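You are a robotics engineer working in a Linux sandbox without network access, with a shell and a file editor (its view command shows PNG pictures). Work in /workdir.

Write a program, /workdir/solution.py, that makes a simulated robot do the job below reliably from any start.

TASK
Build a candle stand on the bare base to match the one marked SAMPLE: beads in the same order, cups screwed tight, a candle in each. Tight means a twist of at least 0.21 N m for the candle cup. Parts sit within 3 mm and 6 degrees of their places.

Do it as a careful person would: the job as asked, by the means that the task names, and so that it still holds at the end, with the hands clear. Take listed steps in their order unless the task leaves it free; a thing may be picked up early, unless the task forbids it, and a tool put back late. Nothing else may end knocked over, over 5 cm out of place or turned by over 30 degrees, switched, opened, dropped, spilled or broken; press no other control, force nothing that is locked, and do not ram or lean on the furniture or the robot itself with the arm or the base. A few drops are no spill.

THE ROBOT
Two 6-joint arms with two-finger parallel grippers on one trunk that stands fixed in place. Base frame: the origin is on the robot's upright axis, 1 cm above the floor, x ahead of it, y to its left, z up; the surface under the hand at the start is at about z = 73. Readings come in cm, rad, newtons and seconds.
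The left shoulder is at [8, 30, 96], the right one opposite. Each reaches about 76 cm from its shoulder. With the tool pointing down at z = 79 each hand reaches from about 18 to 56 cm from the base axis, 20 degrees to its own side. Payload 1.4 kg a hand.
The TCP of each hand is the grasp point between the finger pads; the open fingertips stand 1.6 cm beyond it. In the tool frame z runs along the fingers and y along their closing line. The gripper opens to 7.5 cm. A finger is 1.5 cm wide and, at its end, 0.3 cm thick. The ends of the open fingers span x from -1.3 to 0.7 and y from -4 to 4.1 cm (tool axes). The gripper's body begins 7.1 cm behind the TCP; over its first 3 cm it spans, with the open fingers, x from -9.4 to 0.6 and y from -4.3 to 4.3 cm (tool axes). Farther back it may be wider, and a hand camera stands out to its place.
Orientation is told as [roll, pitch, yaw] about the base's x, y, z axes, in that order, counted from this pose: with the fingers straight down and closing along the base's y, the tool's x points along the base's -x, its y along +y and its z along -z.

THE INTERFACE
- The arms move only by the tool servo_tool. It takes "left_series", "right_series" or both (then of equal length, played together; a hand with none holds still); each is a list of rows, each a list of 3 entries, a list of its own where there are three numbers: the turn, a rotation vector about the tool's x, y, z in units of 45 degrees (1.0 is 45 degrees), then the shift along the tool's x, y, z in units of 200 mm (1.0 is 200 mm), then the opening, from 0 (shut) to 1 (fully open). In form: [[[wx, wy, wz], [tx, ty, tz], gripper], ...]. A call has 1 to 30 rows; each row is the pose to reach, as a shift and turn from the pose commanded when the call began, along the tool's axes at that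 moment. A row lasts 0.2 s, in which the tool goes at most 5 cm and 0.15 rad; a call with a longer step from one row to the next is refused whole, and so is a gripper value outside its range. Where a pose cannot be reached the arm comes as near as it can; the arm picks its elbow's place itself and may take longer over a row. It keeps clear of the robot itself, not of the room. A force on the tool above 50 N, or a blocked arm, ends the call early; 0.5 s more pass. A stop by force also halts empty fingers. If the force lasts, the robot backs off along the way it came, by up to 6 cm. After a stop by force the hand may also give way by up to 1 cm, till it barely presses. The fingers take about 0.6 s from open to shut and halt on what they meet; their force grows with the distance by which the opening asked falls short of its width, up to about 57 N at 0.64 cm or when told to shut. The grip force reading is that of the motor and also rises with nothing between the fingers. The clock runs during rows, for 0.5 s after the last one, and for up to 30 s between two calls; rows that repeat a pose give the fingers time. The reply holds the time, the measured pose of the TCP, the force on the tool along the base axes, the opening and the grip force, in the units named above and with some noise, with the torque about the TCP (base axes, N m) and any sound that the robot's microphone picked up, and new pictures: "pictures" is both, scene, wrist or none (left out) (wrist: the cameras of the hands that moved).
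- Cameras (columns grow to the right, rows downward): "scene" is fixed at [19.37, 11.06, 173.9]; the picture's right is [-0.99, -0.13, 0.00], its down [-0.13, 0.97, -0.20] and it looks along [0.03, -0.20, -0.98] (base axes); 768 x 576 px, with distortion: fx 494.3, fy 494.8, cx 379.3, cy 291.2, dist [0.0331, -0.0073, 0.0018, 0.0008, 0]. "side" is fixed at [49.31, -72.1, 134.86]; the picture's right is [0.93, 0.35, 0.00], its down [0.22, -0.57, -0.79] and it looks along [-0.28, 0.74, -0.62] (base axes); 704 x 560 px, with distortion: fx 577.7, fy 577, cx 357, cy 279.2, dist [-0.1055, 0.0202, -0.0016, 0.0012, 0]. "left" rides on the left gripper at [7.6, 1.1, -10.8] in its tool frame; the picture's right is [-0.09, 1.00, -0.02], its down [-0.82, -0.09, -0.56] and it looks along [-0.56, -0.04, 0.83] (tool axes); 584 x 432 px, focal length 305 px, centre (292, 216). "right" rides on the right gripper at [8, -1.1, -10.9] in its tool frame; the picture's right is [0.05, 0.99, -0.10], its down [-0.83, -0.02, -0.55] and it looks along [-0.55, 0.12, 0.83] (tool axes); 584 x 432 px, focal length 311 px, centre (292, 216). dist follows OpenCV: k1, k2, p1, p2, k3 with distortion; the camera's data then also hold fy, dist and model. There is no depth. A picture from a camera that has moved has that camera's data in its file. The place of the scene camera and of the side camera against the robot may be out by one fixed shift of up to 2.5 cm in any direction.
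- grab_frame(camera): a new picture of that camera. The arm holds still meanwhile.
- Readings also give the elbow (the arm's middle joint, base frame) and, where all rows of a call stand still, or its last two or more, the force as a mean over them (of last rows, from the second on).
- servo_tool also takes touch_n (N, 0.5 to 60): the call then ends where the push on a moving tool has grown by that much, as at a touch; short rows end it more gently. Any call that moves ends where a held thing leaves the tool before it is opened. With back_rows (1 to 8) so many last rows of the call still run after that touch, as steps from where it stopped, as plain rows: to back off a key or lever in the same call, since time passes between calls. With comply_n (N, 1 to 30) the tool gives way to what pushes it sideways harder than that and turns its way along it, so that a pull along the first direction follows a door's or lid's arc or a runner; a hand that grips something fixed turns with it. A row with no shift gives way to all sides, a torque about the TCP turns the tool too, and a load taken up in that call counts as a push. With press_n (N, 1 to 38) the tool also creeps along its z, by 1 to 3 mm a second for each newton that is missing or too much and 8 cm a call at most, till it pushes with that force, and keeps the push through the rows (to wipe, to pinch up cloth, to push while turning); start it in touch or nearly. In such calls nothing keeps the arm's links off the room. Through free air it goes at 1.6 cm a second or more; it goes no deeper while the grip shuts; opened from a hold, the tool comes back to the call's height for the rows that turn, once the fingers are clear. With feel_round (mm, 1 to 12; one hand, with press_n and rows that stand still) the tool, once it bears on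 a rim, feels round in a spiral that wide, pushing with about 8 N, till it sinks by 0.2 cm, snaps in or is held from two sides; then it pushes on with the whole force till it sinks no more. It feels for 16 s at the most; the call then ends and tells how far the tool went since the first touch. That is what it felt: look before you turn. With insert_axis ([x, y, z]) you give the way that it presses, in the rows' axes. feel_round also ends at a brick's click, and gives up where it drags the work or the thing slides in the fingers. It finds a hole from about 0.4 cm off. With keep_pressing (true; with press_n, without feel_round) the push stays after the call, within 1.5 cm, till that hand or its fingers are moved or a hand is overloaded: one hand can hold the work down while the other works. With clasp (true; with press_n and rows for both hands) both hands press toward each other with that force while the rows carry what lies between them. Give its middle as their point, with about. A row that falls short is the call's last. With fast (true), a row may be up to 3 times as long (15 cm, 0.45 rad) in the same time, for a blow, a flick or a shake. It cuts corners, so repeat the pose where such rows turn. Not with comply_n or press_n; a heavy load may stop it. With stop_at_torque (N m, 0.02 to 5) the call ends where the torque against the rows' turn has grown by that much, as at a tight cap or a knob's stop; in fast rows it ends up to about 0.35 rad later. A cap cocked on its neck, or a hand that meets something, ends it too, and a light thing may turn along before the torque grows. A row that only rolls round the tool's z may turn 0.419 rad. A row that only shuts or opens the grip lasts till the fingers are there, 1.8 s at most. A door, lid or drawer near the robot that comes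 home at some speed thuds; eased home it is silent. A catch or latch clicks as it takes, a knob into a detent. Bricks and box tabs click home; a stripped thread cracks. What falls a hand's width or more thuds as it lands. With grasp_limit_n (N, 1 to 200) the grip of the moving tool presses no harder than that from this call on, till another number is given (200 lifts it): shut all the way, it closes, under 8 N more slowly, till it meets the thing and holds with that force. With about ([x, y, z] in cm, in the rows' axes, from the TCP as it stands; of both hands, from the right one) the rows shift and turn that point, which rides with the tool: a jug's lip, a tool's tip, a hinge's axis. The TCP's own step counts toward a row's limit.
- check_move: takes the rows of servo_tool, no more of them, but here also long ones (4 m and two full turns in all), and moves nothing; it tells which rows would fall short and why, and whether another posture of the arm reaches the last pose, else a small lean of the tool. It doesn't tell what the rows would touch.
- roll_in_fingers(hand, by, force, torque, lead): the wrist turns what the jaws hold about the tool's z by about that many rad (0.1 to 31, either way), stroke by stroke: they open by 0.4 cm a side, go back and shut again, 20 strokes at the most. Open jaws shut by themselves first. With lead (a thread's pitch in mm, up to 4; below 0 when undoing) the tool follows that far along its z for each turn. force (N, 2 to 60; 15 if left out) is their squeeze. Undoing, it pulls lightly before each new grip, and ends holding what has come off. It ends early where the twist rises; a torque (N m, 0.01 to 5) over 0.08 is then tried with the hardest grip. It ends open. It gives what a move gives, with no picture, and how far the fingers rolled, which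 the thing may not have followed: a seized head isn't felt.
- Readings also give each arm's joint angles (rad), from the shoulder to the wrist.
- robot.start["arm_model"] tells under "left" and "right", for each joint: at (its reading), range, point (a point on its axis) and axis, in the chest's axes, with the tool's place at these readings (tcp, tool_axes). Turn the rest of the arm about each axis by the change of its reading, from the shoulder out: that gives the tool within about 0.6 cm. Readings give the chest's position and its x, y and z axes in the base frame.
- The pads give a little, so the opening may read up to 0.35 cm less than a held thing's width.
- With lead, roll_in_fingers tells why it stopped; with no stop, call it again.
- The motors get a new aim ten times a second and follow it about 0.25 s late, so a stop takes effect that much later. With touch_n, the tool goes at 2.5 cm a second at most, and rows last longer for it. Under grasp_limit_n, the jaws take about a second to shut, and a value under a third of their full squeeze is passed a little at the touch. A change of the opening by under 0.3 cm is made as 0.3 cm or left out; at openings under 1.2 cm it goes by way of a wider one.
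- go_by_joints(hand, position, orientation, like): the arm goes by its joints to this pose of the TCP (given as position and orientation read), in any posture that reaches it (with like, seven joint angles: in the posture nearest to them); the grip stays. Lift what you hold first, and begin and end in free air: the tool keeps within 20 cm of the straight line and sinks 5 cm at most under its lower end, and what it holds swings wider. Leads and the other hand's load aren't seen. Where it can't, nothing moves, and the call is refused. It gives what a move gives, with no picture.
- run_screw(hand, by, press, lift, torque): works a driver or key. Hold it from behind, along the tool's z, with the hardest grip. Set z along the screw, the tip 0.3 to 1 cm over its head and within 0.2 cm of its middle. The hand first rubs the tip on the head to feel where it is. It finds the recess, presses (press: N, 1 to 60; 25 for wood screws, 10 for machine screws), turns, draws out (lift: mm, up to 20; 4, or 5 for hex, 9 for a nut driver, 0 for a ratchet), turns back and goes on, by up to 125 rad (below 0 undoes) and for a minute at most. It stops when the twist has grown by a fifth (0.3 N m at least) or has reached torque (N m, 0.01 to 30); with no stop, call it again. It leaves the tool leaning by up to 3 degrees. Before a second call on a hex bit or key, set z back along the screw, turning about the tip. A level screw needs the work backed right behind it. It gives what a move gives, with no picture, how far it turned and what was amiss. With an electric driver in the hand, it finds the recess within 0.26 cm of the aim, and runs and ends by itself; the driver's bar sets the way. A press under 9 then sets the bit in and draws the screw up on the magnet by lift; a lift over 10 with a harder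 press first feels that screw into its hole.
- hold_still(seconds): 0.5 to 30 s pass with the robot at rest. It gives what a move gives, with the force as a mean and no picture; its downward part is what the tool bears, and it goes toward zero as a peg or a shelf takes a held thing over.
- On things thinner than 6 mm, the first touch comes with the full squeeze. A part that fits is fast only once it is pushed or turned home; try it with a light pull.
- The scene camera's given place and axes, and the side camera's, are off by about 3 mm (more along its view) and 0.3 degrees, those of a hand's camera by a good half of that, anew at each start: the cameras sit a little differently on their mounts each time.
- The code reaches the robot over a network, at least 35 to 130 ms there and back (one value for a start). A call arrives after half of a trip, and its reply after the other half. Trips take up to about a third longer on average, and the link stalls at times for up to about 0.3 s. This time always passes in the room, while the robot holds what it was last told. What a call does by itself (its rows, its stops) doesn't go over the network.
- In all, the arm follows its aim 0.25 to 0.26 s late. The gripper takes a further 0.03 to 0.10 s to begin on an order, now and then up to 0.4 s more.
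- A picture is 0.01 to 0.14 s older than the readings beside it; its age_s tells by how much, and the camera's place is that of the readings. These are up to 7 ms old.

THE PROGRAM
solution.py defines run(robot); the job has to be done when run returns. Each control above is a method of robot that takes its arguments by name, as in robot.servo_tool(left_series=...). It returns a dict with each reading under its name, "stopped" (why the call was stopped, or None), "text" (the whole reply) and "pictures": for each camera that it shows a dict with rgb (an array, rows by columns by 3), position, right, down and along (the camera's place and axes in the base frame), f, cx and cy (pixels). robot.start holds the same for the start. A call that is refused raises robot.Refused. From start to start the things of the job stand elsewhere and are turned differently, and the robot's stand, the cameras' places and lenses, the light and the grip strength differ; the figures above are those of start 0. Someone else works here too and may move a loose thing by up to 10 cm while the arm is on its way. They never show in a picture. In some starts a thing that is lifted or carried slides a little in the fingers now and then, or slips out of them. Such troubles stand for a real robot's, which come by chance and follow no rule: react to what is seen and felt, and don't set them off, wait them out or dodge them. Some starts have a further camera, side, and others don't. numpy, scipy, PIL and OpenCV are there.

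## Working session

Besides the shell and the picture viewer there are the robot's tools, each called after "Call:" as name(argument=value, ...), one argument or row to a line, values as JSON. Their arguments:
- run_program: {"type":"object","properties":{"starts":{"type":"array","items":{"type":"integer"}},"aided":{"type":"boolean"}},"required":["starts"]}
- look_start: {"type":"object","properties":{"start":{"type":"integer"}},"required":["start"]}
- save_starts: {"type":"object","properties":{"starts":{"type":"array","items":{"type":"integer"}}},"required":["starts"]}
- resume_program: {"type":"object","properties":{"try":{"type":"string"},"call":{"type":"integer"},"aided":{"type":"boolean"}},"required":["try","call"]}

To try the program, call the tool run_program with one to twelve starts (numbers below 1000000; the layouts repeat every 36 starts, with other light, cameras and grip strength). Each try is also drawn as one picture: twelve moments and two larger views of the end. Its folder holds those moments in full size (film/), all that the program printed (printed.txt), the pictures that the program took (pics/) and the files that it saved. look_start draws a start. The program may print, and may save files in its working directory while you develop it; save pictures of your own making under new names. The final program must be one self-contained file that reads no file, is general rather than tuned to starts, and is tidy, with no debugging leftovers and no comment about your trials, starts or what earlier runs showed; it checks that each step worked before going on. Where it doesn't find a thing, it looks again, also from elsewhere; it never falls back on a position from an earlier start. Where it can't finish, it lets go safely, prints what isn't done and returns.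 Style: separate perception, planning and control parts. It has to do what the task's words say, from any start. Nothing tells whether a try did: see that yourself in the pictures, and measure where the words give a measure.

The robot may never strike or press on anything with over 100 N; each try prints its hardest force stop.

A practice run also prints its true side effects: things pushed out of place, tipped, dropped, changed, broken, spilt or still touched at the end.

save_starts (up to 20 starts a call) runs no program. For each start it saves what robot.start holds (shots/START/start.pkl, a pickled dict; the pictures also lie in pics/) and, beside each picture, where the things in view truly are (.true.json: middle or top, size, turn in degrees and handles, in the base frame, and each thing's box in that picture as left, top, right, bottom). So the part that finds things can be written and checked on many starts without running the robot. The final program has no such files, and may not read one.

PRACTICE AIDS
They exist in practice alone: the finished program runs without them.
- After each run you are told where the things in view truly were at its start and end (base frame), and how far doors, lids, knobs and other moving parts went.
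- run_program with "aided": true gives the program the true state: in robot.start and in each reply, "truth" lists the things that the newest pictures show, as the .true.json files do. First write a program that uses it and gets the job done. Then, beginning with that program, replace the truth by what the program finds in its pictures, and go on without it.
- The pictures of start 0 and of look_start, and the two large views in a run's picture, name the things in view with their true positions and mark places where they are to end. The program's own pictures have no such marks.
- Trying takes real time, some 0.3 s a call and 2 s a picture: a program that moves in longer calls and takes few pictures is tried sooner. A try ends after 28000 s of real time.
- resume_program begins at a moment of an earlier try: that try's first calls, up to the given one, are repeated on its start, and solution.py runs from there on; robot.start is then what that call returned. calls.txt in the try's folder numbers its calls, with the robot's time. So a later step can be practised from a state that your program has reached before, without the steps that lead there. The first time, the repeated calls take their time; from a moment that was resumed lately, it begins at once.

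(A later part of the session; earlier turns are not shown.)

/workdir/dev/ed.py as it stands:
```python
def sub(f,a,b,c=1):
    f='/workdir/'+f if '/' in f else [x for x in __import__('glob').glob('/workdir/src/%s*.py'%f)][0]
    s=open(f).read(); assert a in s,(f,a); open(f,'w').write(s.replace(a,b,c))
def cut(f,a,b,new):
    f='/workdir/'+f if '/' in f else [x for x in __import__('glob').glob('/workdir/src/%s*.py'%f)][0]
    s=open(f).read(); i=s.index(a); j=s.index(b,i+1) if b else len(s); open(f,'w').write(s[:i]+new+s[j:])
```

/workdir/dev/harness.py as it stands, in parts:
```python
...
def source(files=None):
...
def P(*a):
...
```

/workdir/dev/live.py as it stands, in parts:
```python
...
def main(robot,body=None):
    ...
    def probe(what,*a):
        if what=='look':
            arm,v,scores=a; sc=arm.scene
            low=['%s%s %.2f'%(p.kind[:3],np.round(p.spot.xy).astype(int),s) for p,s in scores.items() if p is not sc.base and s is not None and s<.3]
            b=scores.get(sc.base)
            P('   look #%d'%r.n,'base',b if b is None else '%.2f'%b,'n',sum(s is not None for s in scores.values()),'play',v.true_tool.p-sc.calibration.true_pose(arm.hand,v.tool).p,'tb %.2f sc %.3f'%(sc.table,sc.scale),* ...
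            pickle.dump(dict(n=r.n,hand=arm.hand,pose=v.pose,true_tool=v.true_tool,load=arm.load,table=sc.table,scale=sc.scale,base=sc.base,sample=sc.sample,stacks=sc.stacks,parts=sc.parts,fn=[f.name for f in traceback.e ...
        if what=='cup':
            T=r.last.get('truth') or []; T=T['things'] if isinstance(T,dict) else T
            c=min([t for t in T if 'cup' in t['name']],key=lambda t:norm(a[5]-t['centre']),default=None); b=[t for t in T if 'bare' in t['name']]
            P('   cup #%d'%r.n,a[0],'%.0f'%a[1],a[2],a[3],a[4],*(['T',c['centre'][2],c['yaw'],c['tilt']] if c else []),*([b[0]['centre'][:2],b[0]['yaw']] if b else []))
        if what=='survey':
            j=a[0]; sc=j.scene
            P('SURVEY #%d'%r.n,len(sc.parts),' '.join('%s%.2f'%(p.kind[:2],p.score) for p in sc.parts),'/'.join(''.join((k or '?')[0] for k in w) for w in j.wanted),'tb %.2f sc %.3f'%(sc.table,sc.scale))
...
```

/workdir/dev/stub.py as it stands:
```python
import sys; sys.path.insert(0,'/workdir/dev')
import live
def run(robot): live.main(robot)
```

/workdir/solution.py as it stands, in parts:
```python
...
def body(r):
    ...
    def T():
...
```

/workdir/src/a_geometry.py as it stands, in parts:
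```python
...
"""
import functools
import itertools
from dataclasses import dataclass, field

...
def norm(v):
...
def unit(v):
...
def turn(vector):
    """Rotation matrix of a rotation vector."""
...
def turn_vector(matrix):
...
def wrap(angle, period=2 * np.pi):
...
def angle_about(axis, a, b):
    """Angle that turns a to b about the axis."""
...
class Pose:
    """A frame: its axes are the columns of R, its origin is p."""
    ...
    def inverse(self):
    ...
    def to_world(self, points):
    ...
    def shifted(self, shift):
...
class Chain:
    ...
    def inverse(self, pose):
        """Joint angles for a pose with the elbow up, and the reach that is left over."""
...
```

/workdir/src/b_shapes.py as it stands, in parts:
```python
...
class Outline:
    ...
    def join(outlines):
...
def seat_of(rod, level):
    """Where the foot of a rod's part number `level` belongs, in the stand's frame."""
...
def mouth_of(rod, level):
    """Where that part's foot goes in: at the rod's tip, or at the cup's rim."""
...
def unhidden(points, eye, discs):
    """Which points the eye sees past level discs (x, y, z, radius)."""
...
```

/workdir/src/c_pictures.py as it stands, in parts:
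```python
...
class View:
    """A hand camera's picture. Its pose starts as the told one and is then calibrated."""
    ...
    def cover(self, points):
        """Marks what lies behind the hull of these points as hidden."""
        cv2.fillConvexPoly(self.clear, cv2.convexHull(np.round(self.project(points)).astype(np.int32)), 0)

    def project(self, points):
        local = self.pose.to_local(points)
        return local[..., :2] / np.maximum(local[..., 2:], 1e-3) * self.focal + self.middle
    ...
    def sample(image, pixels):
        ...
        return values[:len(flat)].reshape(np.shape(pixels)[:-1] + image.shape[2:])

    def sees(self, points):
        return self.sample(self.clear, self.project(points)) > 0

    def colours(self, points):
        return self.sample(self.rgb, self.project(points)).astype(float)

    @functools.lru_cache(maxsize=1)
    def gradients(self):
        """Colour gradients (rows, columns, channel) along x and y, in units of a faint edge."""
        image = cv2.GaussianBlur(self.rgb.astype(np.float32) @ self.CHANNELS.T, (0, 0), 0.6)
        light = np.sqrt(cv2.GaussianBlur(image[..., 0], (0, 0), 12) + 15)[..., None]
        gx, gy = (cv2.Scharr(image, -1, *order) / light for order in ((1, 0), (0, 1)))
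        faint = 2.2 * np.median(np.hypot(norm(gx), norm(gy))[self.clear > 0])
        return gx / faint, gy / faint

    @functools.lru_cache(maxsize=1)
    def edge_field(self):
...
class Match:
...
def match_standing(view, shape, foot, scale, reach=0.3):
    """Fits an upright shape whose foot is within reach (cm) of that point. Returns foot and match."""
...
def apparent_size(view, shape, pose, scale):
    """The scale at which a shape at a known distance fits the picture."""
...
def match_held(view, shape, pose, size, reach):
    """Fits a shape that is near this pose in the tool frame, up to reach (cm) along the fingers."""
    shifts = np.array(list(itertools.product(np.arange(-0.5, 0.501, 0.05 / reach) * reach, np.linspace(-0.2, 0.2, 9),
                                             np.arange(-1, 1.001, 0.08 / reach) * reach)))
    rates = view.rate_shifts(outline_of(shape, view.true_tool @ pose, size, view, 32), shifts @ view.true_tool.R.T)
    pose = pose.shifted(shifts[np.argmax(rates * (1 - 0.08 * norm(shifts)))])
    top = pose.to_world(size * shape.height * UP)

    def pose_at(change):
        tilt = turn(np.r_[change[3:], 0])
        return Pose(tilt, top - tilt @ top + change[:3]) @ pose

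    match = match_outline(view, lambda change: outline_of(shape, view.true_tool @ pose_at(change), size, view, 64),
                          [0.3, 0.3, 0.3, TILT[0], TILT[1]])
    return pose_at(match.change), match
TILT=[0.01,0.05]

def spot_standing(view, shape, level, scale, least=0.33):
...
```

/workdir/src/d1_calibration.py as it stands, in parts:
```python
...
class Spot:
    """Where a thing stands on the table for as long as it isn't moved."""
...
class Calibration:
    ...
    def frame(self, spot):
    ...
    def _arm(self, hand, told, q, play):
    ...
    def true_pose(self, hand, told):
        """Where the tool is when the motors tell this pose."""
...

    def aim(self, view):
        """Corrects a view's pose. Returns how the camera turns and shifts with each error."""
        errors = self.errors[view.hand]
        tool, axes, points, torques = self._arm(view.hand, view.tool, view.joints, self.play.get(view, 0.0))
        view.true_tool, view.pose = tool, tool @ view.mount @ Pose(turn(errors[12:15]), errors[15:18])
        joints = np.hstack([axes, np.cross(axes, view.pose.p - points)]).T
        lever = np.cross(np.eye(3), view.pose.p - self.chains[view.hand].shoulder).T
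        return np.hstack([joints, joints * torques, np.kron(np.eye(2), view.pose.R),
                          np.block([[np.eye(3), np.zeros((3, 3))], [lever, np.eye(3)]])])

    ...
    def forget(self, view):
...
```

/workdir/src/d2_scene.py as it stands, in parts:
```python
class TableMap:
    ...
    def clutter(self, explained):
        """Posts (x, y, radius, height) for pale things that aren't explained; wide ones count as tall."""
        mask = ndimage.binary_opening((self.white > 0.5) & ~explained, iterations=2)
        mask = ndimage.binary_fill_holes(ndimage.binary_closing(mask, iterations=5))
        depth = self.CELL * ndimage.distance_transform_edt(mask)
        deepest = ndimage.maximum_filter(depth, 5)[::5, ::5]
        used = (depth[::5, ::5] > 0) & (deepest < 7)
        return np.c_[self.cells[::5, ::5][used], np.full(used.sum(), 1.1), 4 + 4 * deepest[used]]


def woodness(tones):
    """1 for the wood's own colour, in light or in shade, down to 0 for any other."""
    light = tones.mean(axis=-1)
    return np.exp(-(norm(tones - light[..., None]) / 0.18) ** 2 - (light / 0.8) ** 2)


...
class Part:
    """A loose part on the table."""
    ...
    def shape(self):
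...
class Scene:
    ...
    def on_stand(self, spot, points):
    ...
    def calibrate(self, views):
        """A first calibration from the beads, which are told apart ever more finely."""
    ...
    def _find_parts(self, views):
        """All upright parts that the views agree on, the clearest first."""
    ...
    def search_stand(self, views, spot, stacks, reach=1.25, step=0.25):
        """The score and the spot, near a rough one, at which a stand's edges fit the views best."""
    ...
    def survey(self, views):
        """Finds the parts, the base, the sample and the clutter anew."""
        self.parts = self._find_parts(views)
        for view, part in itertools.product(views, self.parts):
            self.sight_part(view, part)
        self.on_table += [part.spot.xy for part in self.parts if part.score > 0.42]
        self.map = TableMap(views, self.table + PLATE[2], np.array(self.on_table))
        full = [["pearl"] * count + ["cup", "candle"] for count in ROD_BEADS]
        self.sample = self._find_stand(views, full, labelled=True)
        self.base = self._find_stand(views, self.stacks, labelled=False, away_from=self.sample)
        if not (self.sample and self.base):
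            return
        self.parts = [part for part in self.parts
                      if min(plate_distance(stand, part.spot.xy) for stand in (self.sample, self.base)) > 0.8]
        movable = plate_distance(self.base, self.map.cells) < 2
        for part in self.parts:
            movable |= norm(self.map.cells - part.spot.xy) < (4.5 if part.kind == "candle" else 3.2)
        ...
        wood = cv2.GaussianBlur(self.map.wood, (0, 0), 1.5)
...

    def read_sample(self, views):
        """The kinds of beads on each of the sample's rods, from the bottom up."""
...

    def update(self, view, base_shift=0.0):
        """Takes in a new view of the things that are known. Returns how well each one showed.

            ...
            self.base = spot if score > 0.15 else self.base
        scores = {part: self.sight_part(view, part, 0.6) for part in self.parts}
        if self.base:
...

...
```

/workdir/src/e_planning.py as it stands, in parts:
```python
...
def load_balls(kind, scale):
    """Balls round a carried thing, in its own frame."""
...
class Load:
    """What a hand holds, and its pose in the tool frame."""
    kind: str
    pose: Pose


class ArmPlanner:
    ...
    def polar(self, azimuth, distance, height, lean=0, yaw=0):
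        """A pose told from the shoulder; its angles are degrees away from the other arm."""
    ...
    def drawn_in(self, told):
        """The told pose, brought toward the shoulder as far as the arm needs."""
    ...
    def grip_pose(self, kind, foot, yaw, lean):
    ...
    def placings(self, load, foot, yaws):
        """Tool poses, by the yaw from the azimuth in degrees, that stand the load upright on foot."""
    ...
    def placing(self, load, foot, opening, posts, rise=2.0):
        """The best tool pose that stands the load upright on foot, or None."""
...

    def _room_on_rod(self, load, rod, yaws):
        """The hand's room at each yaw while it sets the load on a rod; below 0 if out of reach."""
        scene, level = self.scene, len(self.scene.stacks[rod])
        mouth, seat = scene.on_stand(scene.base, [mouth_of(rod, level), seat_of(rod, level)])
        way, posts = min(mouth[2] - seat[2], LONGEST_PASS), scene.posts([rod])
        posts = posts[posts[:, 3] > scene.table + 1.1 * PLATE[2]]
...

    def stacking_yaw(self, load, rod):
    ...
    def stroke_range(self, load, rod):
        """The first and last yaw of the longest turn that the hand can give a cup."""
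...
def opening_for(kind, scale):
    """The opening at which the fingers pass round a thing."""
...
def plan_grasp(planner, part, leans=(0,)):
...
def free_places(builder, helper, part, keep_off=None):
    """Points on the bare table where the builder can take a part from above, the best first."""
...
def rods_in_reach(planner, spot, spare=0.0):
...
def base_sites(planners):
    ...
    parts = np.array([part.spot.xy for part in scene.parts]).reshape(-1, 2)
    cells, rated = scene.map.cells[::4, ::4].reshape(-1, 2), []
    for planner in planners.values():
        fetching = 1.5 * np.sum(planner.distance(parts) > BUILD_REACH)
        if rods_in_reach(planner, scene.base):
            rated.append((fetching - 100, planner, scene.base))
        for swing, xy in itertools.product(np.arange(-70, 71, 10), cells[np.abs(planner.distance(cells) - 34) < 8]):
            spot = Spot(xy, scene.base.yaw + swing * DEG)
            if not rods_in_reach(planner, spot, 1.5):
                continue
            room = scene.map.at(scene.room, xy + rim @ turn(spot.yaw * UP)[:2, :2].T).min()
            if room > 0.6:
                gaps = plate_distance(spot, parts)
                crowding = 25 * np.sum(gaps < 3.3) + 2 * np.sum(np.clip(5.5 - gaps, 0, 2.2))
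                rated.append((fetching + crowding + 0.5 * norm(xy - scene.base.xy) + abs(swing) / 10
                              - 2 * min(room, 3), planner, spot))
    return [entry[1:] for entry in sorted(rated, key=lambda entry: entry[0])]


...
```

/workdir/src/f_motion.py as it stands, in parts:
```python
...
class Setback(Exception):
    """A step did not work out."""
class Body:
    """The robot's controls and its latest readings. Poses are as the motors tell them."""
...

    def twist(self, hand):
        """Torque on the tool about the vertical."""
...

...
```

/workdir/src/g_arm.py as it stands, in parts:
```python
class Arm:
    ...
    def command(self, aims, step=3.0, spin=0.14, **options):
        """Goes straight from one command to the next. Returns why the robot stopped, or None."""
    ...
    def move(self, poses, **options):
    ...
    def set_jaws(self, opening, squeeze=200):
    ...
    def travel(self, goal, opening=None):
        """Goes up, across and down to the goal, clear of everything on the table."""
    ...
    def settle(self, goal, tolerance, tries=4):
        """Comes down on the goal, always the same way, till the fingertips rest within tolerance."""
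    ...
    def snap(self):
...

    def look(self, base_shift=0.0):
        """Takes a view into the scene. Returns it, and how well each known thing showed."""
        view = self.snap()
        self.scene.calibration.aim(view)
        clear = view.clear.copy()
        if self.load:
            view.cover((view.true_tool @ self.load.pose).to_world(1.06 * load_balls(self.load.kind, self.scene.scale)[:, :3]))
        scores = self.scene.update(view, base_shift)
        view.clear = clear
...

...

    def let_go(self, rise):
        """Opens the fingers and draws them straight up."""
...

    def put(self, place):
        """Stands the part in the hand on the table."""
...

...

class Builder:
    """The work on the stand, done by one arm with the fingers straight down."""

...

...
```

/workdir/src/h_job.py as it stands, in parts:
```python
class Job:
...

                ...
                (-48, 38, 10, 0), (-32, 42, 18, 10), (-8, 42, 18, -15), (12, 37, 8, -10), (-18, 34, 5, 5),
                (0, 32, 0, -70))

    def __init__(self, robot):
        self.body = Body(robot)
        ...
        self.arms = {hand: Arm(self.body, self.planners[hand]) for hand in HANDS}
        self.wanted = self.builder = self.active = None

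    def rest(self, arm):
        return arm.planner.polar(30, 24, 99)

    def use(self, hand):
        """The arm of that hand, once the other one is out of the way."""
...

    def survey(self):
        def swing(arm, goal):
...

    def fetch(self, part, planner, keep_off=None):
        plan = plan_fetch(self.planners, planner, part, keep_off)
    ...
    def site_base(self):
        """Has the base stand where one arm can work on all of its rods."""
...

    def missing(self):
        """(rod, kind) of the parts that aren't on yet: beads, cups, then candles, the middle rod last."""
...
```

```bash
cd /workdir && cp -r src /tmp/src_v1 && cat > /tmp/e.py <<'EOF'
import sys; sys.path.insert(0,'dev')
from ed import *
sub('c_','''[0.3, 0.3, 0.3, TILT[0], TILT[1]])
    return pose_at(match.change), match
TILT=[0.01,0.05]
''','''[0.3, 0.3, 0.3, 0.01, 0.08])
    return pose_at(match.change), match

''')
# ---- scene
cut('d2','''        deepest = ndimage.maximum_filter(depth, 5)''','''def woodness''','''        blobs, count = ndimage.label(mask)
        small = np.array(ndimage.maximum(depth, blobs, np.arange(count + 1)))[blobs[::5, ::5]] < 4
        deepest = ndimage.maximum_filter(depth, 5)[::5, ::5]
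        used = (depth[::5, ::5] > 0) & (deepest < 7)
        return np.c_[self.cells[::5, ::5][used], np.full(used.sum(), 1.1), np.where(small, 4, 4 + 4 * deepest)[used]]


''')
sub('d2','''        self.parts = self._find_parts(views)
''','''        for view in list(self.calibration.sightings):
            self.calibration.forget(view)
        for view in views:
            self.calibration.aim(view)
        self.parts, self.recent = self._find_parts(views), []
''')
cut('d2','''    def update(self''','''        scores = {part''','''    def sight_stacked(self, view, rod, level, kind):
        """How well the view shows a part of that kind in its seat on the base."""
        seat = self.on_stand(self.base, seat_of(rod, level))
        found, match = match_standing(view, SHAPES[kind], seat, self.scale, 0.25)
        return match.score * (match.seen > 0.6) * (norm(found - seat) < 0.35)

    def in_plain_sight(self, view, part):
        """Whether nothing that is known stands between the camera and the part."""
        posts = self.posts([part])
        discs = np.vstack([np.c_[posts[:, :2], self.table + share * (posts[:, 3] - self.table), posts[:, 2] + 1.0]
                           for share in (0.2, 0.4, 0.6, 0.8, 1.0)])
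        ends = self.foot(part.spot) + np.outer([0.3, 1.0], part.shape.height * UP)
        return norm(view.pose.p - ends[0]) < 35 and unhidden(ends, view.pose.p, discs).all()

    def update(self, view, base_shift=0.0, pivot=None):
        """Takes in a new view of the things that are known. Returns how well each one showed.

        A touch may have moved the base by base_shift, and turned it clockwise about the rod pivot.
        """
        self.calibration.aim(view)
        if base_shift:
            guesses = [self.base]
            if pivot is not None:
                axis = self.on_stand(self.base, ROD_FEET[pivot])[:2]
                guesses += [Spot(axis + turn(angle * UP)[:2, :2] @ (self.base.xy - axis), self.base.yaw + angle)
                            for angle in np.arange(-7, -50, -7) * DEG]
            score, spot = max((self.search_stand([view], guess, self.stacks, base_shift, 0.1) for guess in guesses),
                              key=lambda pair: pair[0])
            self.base = spot if score > 0.15 else self.base
''')
# ---- planning
sub('e_','''    """What a hand holds, and its pose in the tool frame."""
    kind: str
    pose: Pose
''','''    """What a hand holds, its pose in the tool frame, and the scale at which it shows there."""
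    kind: str
    pose: Pose
    size: float = None
''')
sub('e_','''    cells, rated = scene.map.cells[::4, ::4].reshape(-1, 2), []
    for planner in planners.values():
        fetching = 1.5 * np.sum(planner.distance(parts) > BUILD_REACH)
        if rods_in_reach(planner, scene.base):
            rated.append((fetching - 100, planner, scene.base))
''','''    cells, rated = scene.map.cells[::4, ::4].reshape(-1, 2), []
    posts = scene.posts([scene.base])
    tall = posts[posts[:, 3] > scene.table + 9]

    def elbow_room(spot):
        return np.min(cdist(scene.on_stand(spot, ROD_FEET)[:, :2], tall[:, :2]) - tall[:, 2])

    for planner in planners.values():
        fetching = 1.5 * np.sum(planner.distance(parts) > BUILD_REACH)
        if rods_in_reach(planner, scene.base) and elbow_room(scene.base) > 7:
            rated.append((fetching - 100, planner, scene.base))
''')
sub('e_','''            if room > 0.6:
''','''            if room > 0.6 and elbow_room(spot) > 9:
''')
sub('e_','''- 2 * min(room, 3), planner, spot))''','''- 4 * min(room, 3), planner, spot))''')
# ---- body
sub('f_','''    def twist(self, hand):''','''    def push(self, hand):
        """Upward force on the tool."""
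        return self.reading[f"{hand}_force"][2]

    def twist(self, hand):''')
# ---- arm
cut('g_','''    def look(self, base_shift=0.0):''','''    def let_go(''','''    def look(self, base_shift=0.0, pivot=None):
        """Takes a view into the scene. Returns it, and how well each known thing showed."""
        view, load = self.snap(), self.load
        self.scene.calibration.aim(view)
        if load:
            if load.size:
                self.track_load(view)
            view.cover((view.true_tool @ load.pose).to_world(1.06 * load_balls(load.kind, self.scene.scale)[:, :3]))
        scores = self.scene.update(view, base_shift, pivot)
        self.play = view.true_tool @ self.scene.calibration.true_pose(self.hand, view.tool).inverse()
        probe('look', self, view, scores)  #DBG
        return view, scores

    def track_load(self, view):
        """Notes where the part in the hand sits, if it has slid between the fingers."""
        pose, match = match_held(view, SHAPES[self.load.kind], self.load.pose, self.load.size, 1.0)
        shift = pose.p - self.load.pose.p
        across = norm(np.cross(shift, unit(pose.p - view.mount.p)))
        if match.score > 0.35 and (across > 0.14 or norm(shift) > 0.5 or pose.gap(self.load.pose)[1] > 7 * DEG):
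            log('  SLID', shift, turn_vector(pose.R @ self.load.pose.R.T) / DEG, '%.2f' % match.score)  #DBG
            self.load.pose = pose

    def holds(self, kind):
        """Whether the shut fingers stand as far apart as such a thing is wide."""
        if kind == "base":
            return 0.12 < self.width < 0.8
        return -0.5 < self.width - 2 * self.scene.scale * SHAPES[kind].radius < 0.25

    def check_parts(self, target):
        """Looks whether the target, and the parts round it, still stand where they did."""
        view, scores = self.look()
        if (scores[target] or 0) < 0.3:
            raise Setback(f"the {target.kind} is not where it was")
        for part in self.scene.parts:
            if scores[part] is not None and scores[part] < 0.16 < part.score - 0.25:
                if self.scene.in_plain_sight(view, part):
                    raise Setback(f"a {part.kind} is not where it was")

    def pick(self, part, grasp):
        """Takes a part off the table and notes how it sits between the fingers."""
        scene, opening = self.scene, opening_for(part.kind, self.scene.scale)
        reach = grasp.p - scene.foot(part.spot)
        self.travel(self.planner.drawn_in(grasp.shifted((9.0 - reach[2]) * UP)), opening)
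        for tolerance in (0.25, 0.15, 0.15):
            self.check_parts(part)
            grasp = Pose(grasp.R, scene.foot(part.spot) + reach)
            if norm(self.pose.p - grasp.p) < 0.22:
                break
            self.settle(grasp, tolerance, 3)
        self.set_jaws(0.0, SQUEEZES[part.kind])
        scene.parts.remove(part)
        log('  width %.2f' % self.width)  #DBG
        if not self.holds(part.kind):
            raise Setback(f"the fingers missed the {part.kind}")
        self.command([self.body.command[self.hand].shifted(-0.6 * UP)])
        view = self.snap()
        view.true_tool, view.pose = self.pose, scene.calibration.camera_on(self.pose, view)
        foot, match = match_standing(view, part.shape, scene.foot(part.spot), scene.scale, 0.4)
        standing = Pose(np.eye(3), foot)
        self.load = Load(part.kind, self.pose.inverse() @ standing, apparent_size(view, part.shape, standing, scene.scale))
        probe('look', self, view, {})  #DBG
        log('  held', self.load.pose.p, '%.2f size %.3f' % (match.score, self.load.size / scene.scale))  #DBG

''')
sub('d1','''    def aim(self, view):''','''    def camera_on(self, tool, view):
        """Where a view's camera truly is when its hand truly is at that pose."""
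        errors = self.errors[view.hand]
        return tool @ view.mount @ Pose(turn(errors[12:15]), errors[15:18])

    def aim(self, view):''')
sub('d1','''        errors = self.errors[view.hand]
        tool, axes, points, torques = self._arm(view.hand''','''        tool, axes, points, torques = self._arm(view.hand''')
sub('d1','''tool, tool @ view.mount @ Pose(turn(errors[12:15]), errors[15:18])''','''tool, self.camera_on(tool, view)''')
sub('c_','''    @functools.lru_cache(maxsize=1)
    def edge_field(self):
''','''    @functools.lru_cache(maxsize=1)
    def edge_field(self):
''')
sub('c_','''.astype(np.int32)), 0)

    def project''','''.astype(np.int32)), 0)
        View.edge_field.cache_clear()

    def project''')
sub('g_','''    def put(self, place):''','''    def withdraw(self, height):
        """Rises clear of the work. Keeps hold of a loose part, and lets go of anything else."""
        if self.load and not self.holds(self.load.kind):
            self.load = None
        if self.load and self.load.kind == "base":
            self.command([self.aim(self.pose.shifted((self.scene.table - (self.pose @ self.load.pose).p[2]) * UP))], 0.5)
            self.load, self.lag = None, np.zeros(6)
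        if not self.load and self.body.opening[self.hand] < self.width - 0.1:
            self.command([self.aim(self.pose)])
            self.set_jaws(self.width + 1.9)
        self.command([self.aim(self.pose.shifted(max(height - self.pose.p[2], 0) * UP))], 2.0)

    def put(self, place):''')
cut('g_','''class Builder:''',None,'''class Wrench:
    """A hand that has hold of a cup on its rod. It presses the cup down and turns it clockwise.

    The press lets the table's friction keep the base from turning along.
    """

    TIGHT = 0.46  # N m as read: what the task asks for, the wrist's own friction and a reserve
    FREE = 0.2

    def __init__(self, arm, axis, sweep):
        self.arm, self.start, self.axis, self.sweep = arm, arm.pose, axis, sweep
        self.angle = self.depth = 0.0

    def _aim(self, angle):
        swing = turn(-angle * UP)
        return self.arm.aim(Pose(swing, self.axis - swing @ self.axis - self.depth * UP) @ self.start)

    def set_depth(self, depth):
        """Commands the hand that far below where it took hold."""
        self.depth = depth
        self.arm.command([self._aim(self.angle)], step=1.2)

    def press(self, force):
        for _ in range(4):
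            missing = force - self.arm.body.push(self.arm.hand)
            if abs(missing) < 3.5:
                break
            self.set_depth(np.clip(self.depth + missing / 7, 0, 9))
        probe('cup', 'press', self)  #DBG

    def turn_to(self, angle, **options):
        """Returns whether the turn was stopped on the way."""
        angles = np.linspace(self.angle, angle, min(int((angle - self.angle) / 0.11) + 2, Body.MOST_ROWS + 1))
        stopped = self.arm.command([self._aim(each) for each in angles[1:]], **options)
        turned = angle_about(UP, self.arm.pose.R[:, 0], self.start.R[:, 0])
        self.angle = wrap(turned - np.pi / 2) + np.pi / 2 if stopped else angle
        probe('cup', 'stop' if stopped else 'turn', self)  #DBG
        if stopped:
            self.set_depth(self.depth)
        return bool(stopped)

    def has_caught(self):
        """Turns the cup into its thread and tries with a light pull whether it holds."""
        self.set_depth(1.0)
        self.turn_to(self.sweep, stop_at_torque=0.25)
        low = self.arm.pose.p[2]
        self.set_depth(self.start.p[2] - low - 1.1)
        log('  pull %.2f' % (self.arm.pose.p[2] - low))  #DBG
        return self.arm.pose.p[2] - low < 0.4

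    def run_down(self):
        """Turns the cup on through the sweep. Returns whether it came tight."""
        for torque in (0.14, 0.17, 0.2):
            self.press(18)
            stopped = self.turn_to(self.sweep, stop_at_torque=torque)
            if not stopped or self.sweep - self.angle < 25 * DEG:
                break
            if self.pull_tight():
                return True
        return False

    def pull_tight(self):
        """Turns on in small steps under a firm press. Returns whether the twist got high enough."""
        twists = []
        for force, steps in ((30, 6), (39, 3)):
            self.press(force)
            for _ in range(steps):
                if self.angle > self.sweep or (len(twists) > 3 and max(twists[-3:]) < self.FREE):
                    return False
                self.turn_to(self.angle + 4 * DEG)
                twists.append(self.arm.body.twist(self.arm.hand))
                if len(twists) > 1 and min(twists[-2:]) > self.TIGHT:
                    return True
        return np.median(twists[-4:]) > 0.8 * self.TIGHT


class Builder:
    """The work on the stand, done by one arm with the fingers straight down."""

    # where, in steps beside the aim, a part is tried in turn
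    TRIES = ((0, 0), (0, 0), (1, 0), (-1, 0), (0, 1), (0, -1), (2, 0), (-2, 0), (1, 1), (-1, 1), (1, -1), (-1, -1))

    def __init__(self, arm):
        self.arm, self.scene, self.planner = arm, arm.scene, arm.planner

    def sight_base(self, shift=0.4, pivot=None):
        view, scores = self.arm.look(shift, pivot)
        if (scores[self.scene.base] or 0) < 0.27:
            raise Setback("the base is not where it was")
        return view

    def over(self, load, point, yaw, height):
        """The tool's pose that has the load's foot that high over a point of the stand."""
        return self.planner.placings(load, self.scene.on_stand(self.scene.base, point) + height * UP, [yaw])[yaw]

    def stroke(self, load, rod):
        """The yaw at which a turn of a cup begins, and the angle that it can sweep."""
        ends = self.planner.stroke_range(load, rod)
        if ends is None:
            raise Setback("there is no room to turn the cup")
        return ends[0], (ends[0] - ends[1]) * DEG

    def insert(self, mouth, yaw, least_depth, accept=lambda: True):
        """Brings the part in the hand onto a rod's tip, or into a cup."""
        arm, scene, load = self.arm, self.scene, self.arm.load

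        def offset():
            return self.over(load, mouth, yaw, 0).R.T @ ((arm.pose @ load.pose).p - scene.on_stand(scene.base, mouth))

        arm.travel(self.over(load, mouth, yaw, 3.2))
        self.sight_base()
        for steps in self.TRIES:
            aside = 0.13 * np.r_[steps, 0]
            for _ in range(3):
                goal = self.over(load, mouth, yaw, 0.45)
                arm.settle(goal.shifted(goal.R @ aside), 0.07, 5)
                self.sight_base()
                log('   poised', offset())  #DBG
                if norm((offset() - aside)[:2]) < 0.09:
                    break
            poised = arm.pose
            step_down = arm.aim(poised.shifted((offset()[2] - 0.85) * UP)) @ arm.aim(poised).inverse()
            arm.command([step_down @ arm.body.command[arm.hand]], step=0.35)
            before = offset()  #DBG
            self.sight_base()
            log('  peck', load.kind, before, offset())  #DBG
            if not arm.holds(load.kind):
                raise Setback(f"the {load.kind} has left the fingers")
            if offset()[2] > least_depth and accept():
                return
            arm.move([arm.pose.shifted(2 * UP), *self.planner.swing(arm.pose.shifted(2 * UP), poised.shifted(UP))], step=0.7)
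        raise Setback(f"the {load.kind} doesn't go on")

    def stack(self, rod):
        """Leads the bead in the hand down the rod, or stands the candle in the rod's cup."""
        arm, scene, load = self.arm, self.scene, self.arm.load
        level, yaw = len(scene.stacks[rod]), self.planner.stacking_yaw(load, rod)
        mouth = mouth_of(rod, level)
        self.insert(mouth, yaw, 0.45)
        way = scene.scale * (mouth - seat_of(rod, level))[2]
        way = min(way + (0.6 if load.kind == "candle" else -0.1), LONGEST_PASS)
        arm.move([self.over(load, mouth, yaw, -depth) for depth in np.linspace(0.85, way, int(way) + 1)[1:]], step=1.0)
        log('  lowered', arm.pose.p - self.over(load, mouth, yaw, -way).p)  #DBG
        arm.let_go(way + 2.5)

    def start_cup(self, rod):
        """Sets the cup in the hand on the rod and turns it till its thread has caught."""
        arm, mouth = self.arm, mouth_of(rod, ROD_BEADS[rod])
        yaw, sweep = self.stroke(arm.load, rod)
        self.insert(mouth, yaw, 0.2, lambda: Wrench(arm, self.scene.on_stand(self.scene.base, mouth), sweep).has_caught())
        arm.move([arm.pose])
        arm.let_go(3.5)

    def is_on(self, rod, kind):
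        """Looks, from several sides if need be, whether a part of that kind tops the rod's stack."""
        arm, scene = self.arm, self.scene
        level = len(scene.stacks[rod])
        load = Load(kind, self.planner.grip_pose(kind, np.zeros(3), 0.0, 0.0).inverse())
        for yaw in (None, 30, -30):
            if yaw is not None:
                arm.travel(self.planner.drawn_in(self.over(load, mouth_of(rod, level), yaw, 5.0)))
            score = scene.sight_stacked(self.sight_base(), rod, level, kind)
            log('  on %s %.2f' % (kind, score))  #DBG
            if score > 0.3:
                return True
        return False

    def tighten(self, rod):
        """Screws the rod's cup down, stroke by stroke, till it is tight."""
        arm, scene, seat = self.arm, self.scene, seat_of(rod, ROD_BEADS[rod])
        cup = Load("cup", self.planner.grip_pose("cup", np.zeros(3), 0.0, 0.0).inverse())
        yaw, sweep = self.stroke(cup, rod)
        arm.travel(self.over(cup, seat, yaw, 3.0), opening_for("cup", scene.scale))
        for _ in range(int(1800 * DEG / sweep)):
            self.sight_base(1.0)
            arm.settle(self.over(cup, seat, yaw, 0.1), 0.18, 2)
            arm.set_jaws(0.0)
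            if not arm.holds("cup"):
                raise Setback("the fingers missed the cup")
            wrench = Wrench(arm, scene.on_stand(scene.base, seat), sweep)
            tight = wrench.run_down()
            wrench.angle -= 3 * DEG * tight
            wrench.set_depth(0.0)
            if tight:
                arm.let_go(4.0)
                return
            arm.set_jaws(opening_for("cup", scene.scale))
            yaws = np.linspace(yaw - wrench.angle / DEG, yaw, 12)
            arm.move([self.over(cup, seat, each, 0.3) for each in yaws], spin=0.4, fast=True)
        raise Setback("the cup doesn't come tight")
''')
sub('e_','''    def _room_on_rod(self, load, rod, yaws):
        """The hand's room at each yaw while it sets the load on a rod; below 0 if out of reach."""
        scene, level = self.scene, len(self.scene.stacks[rod])
''','''    def _room_on_rod(self, load, rod, yaws):
        """The hand's room at each yaw while it sets the load on a rod; below 0 if out of reach."""
        scene = self.scene
        level = ROD_BEADS[rod] if load.kind == "cup" else len(scene.stacks[rod])
''')
# ---- job
cut('h_','''        self.wanted = self.builder''','''    def rest(''','''        self.wanted = self.builder = self.active = None
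        self.surveys = 0
        self.tight = set()  # rods whose cups are tight
        self.offered = None  # (rod, kind) of a part that was brought to a rod and not yet seen on it

''')
cut('h_','''    def survey(self):''','''    def fetch(''','''    def look_around(self):
        """Views of the whole table from both hands, from somewhat different places each time."""
        def swing(arm, goal):
            arm.move(arm.planner.swing(arm.pose, goal), step=3.8, opening=None if arm.load else FULL_OPENING)

        for arm in self.arms.values():
            arm.withdraw(97)
        for arm in self.arms.values():
            swing(arm, self.rest(arm))
        self.active, views, change = None, [], (0, 1, -1)[self.surveys % 3]
        self.surveys += 1
        for arm in self.arms.values():
            for azimuth, distance, lean, yaw in self.OUTLOOKS:
                swing(arm, arm.planner.polar(azimuth + 4 * change, distance, 98, lean, yaw + 12 * change))
                views.append(arm.snap())
                arm.hide_load(views[-1])
            swing(arm, self.rest(arm))
        return views

    def survey(self):
        scene, views = self.scene, self.look_around()
        if self.wanted is None:
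            scene.calibrate(views)
        scene.survey(views)
        if not (scene.base and scene.sample):
            raise Setback("the base and the sample weren't both found")
        if self.wanted is None:
            beads = scene.read_sample(views)
            if not all(itertools.chain(*beads)):
                raise Setback("the sample's beads couldn't all be seen")
            self.wanted = [stack + ["cup", "candle"] for stack in beads]
        probe('survey', self)  #DBG

    def put_aside(self, arm):
        """Stands a part that is still in the hand on a free place, to take it afresh."""
        scene, planner = self.scene, arm.planner
        near = Part(arm.load.kind, Spot(planner.polar(-10, 35, 0).p[:2]))
        for place in free_places(planner, planner, near)[:40]:
            if planner.placing(arm.load, place, opening_for(near.kind, scene.scale), scene.posts()):
                return self.use(arm.hand).put(place)
        raise Setback(f"there is no room to put the {near.kind} down")

''')
cut('h_','''    def missing(self):''',None,'''    def steps_left(self):
        """(rod, step) still to do: beads, cups, then candles, the middle rod last."""
        steps = []
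        for rod in (0, 2, 1):
            kinds = self.wanted[rod][len(self.scene.stacks[rod]):]
            steps += [(rod, step) for step in kinds[:-1] + ["tighten"] * (rod not in self.tight) + kinds[-1:]]
        return sorted(steps, key=lambda step: (step[1] == "candle", step[1] in ("cup", "tighten")))

    def candidates(self, kind):
        """The loose parts of a kind, the nearest first; faint ones only if they are needed."""
        needed = sum(step == kind for _, step in self.steps_left())
        parts = sorted((part for part in self.scene.parts if part.kind == kind), key=lambda part: -part.score)
        return sorted(parts[:needed] + [part for part in parts[needed:] if part.score > 0.5],
                      key=lambda part: self.builder.planner.distance(part.spot.xy))

    def add_part(self, rod, kind):
        """Sets a part on the rod, or brings one within the builder's reach."""
        planner, parts = self.builder.planner, self.candidates(kind)
        if not parts:
            raise Setback(f"no {kind} was found")
        for part in parts:
            if grasp := plan_grasp(planner, part):
                break
        else:
            return self.fetch(parts[0], planner)
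        log('ADD', rod, kind, planner.hand, part.spot.xy, 't %.0f' % self.body.reading['t'])  #DBG
        self.use(planner.hand).pick(part, grasp)
        self.offered = rod, kind
        if kind == "cup":
            self.builder.start_cup(rod)
        else:
            self.builder.stack(rod)

    def check_offered(self):
        rod, kind = self.offered
        self.use(self.builder.arm.hand)
        seen, self.offered = self.builder.is_on(rod, kind), None
        if not seen:
            raise Setback(f"the {kind} isn't on its rod")
        self.scene.stacks[rod].append(kind)

    def tighten(self, rod):
        self.use(self.builder.arm.hand)
        self.builder.tighten(rod)
        self.tight.add(rod)
        self.builder.sight_base(1.0, rod)

    def take_step(self):
        """Does the next thing that is to be done. Returns False when there is none."""
        loaded = [arm for arm in self.arms.values() if arm.load]
        if loaded:
            self.offered = None
            self.put_aside(loaded[0])
        elif self.offered:
            self.check_offered()
        elif not self.builder:
            self.site_base()
        elif not self.steps_left():
            return False
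        elif self.steps_left()[0][1] == "tighten":
            self.tighten(self.steps_left()[0][0])
        else:
            self.add_part(*self.steps_left()[0])
        return True

    def run(self):
        setbacks = collections.Counter()
        while max(setbacks.values(), default=0) < self.PATIENCE:
            try:
                self.survey()
                while self.take_step():
                    pass
                break
            except (Setback, self.body.robot.Refused) as setback:
                print(f"Looking again: {setback}.")
                log('SETBACK', setback)  #DBG
                setbacks[len(self.tight) + sum(map(len, self.scene.stacks))] += 1
        self.finish()

    def finish(self):
        """Leaves the hands empty and clear of the work, and tells what isn't done."""
        for arm in self.arms.values():
            arm.withdraw(97)
        for arm in self.arms.values():
            arm.command([arm.aim(pose) for pose in arm.planner.swing(arm.pose, self.rest(arm))], step=3.8)
        if self.wanted is None:
            print("Not done: nothing was built, as the base and the sample could not be made out.")
        elif self.steps_left():
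            print("Not done: " + ", ".join(f"{step} (rod {rod + 1})" for rod, step in self.steps_left()) + ".")
        else:
            print("Done: the stand matches the sample.")
        log('LEFT', self.wanted and self.steps_left())  #DBG


def run(robot):
    Job(robot).run()
''')
sub('h_','''    def __init__(self, robot):''','''    PATIENCE = 5  # setbacks without any progress

    def __init__(self, robot):''')
sub('h_','''(0, 32, 0, -70))

    PAT''','''(0, 32, 0, -70))
    PAT''')
sub('a_','''import functools''','''import collections
import functools''')
sub('a_','import dataclass, field','import dataclass')
sub('g_','''        view, load = self.snap(), self.load
        self.scene.calibration.aim(view)
        if load:
            if load.size:
                self.track_load(view)
            view.cover((view.true_tool @ load.pose).to_world(1.06 * load_balls(load.kind, self.scene.scale)[:, :3]))
''','''        view = self.snap()
        self.scene.calibration.aim(view)
        if self.load and self.load.size:
            self.track_load(view)
        self.hide_load(view)
''')
sub('g_','''    def track_load(self, view):''','''    def hide_load(self, view):
        if self.load:
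            hull = 1.06 * load_balls(self.load.kind, self.scene.scale)[:, :3]
            view.cover((view.true_tool @ self.load.pose).to_world(hull))

    def track_load(self, view):''')
cut('dev/live.py','''        if what=='cup':''','''        if what=='survey':''','''        if what=='cup':
            w=a[1]; h=w.arm.hand; T=r.last.get('truth') or []; T=T['things'] if isinstance(T,dict) else T
            c=min([t for t in T if 'cup' in t['name']],key=lambda t:norm(w.arm.pose.p-t['centre']),default=None); b=[t for t in T if 'bare' in t['name']]
            P('   cup #%d'%r.n,a[0],'%.0f d %.1f dz %.2f'%(w.angle/DEG,w.depth,w.arm.pose.p[2]-w.start.p[2]),r.last[h+'_force'],r.last[h+'_wrist_torque'][2],*(['T',c['centre'][2],c['yaw'],c['tilt']] if c else []),*([b[0]['centre'][:2],b[0]['yaw'],b[0]['tilt']] if b else []))
''')
EOF
python3 /tmp/e.py && cp dev/stub.py solution.py && python3 -c "
import sys; sys.path.insert(0,'dev')
from harness import *
open('/tmp/all.py','w').write(source())" && python3 -m pyflakes /tmp/all.py 2>&1 | grep -v "'log'\|'probe'" | head; python3 -m py_compile /tmp/all.py; python3 --version
```

```text
python3.13: No module named pyflakes
Python 3.13.15
```

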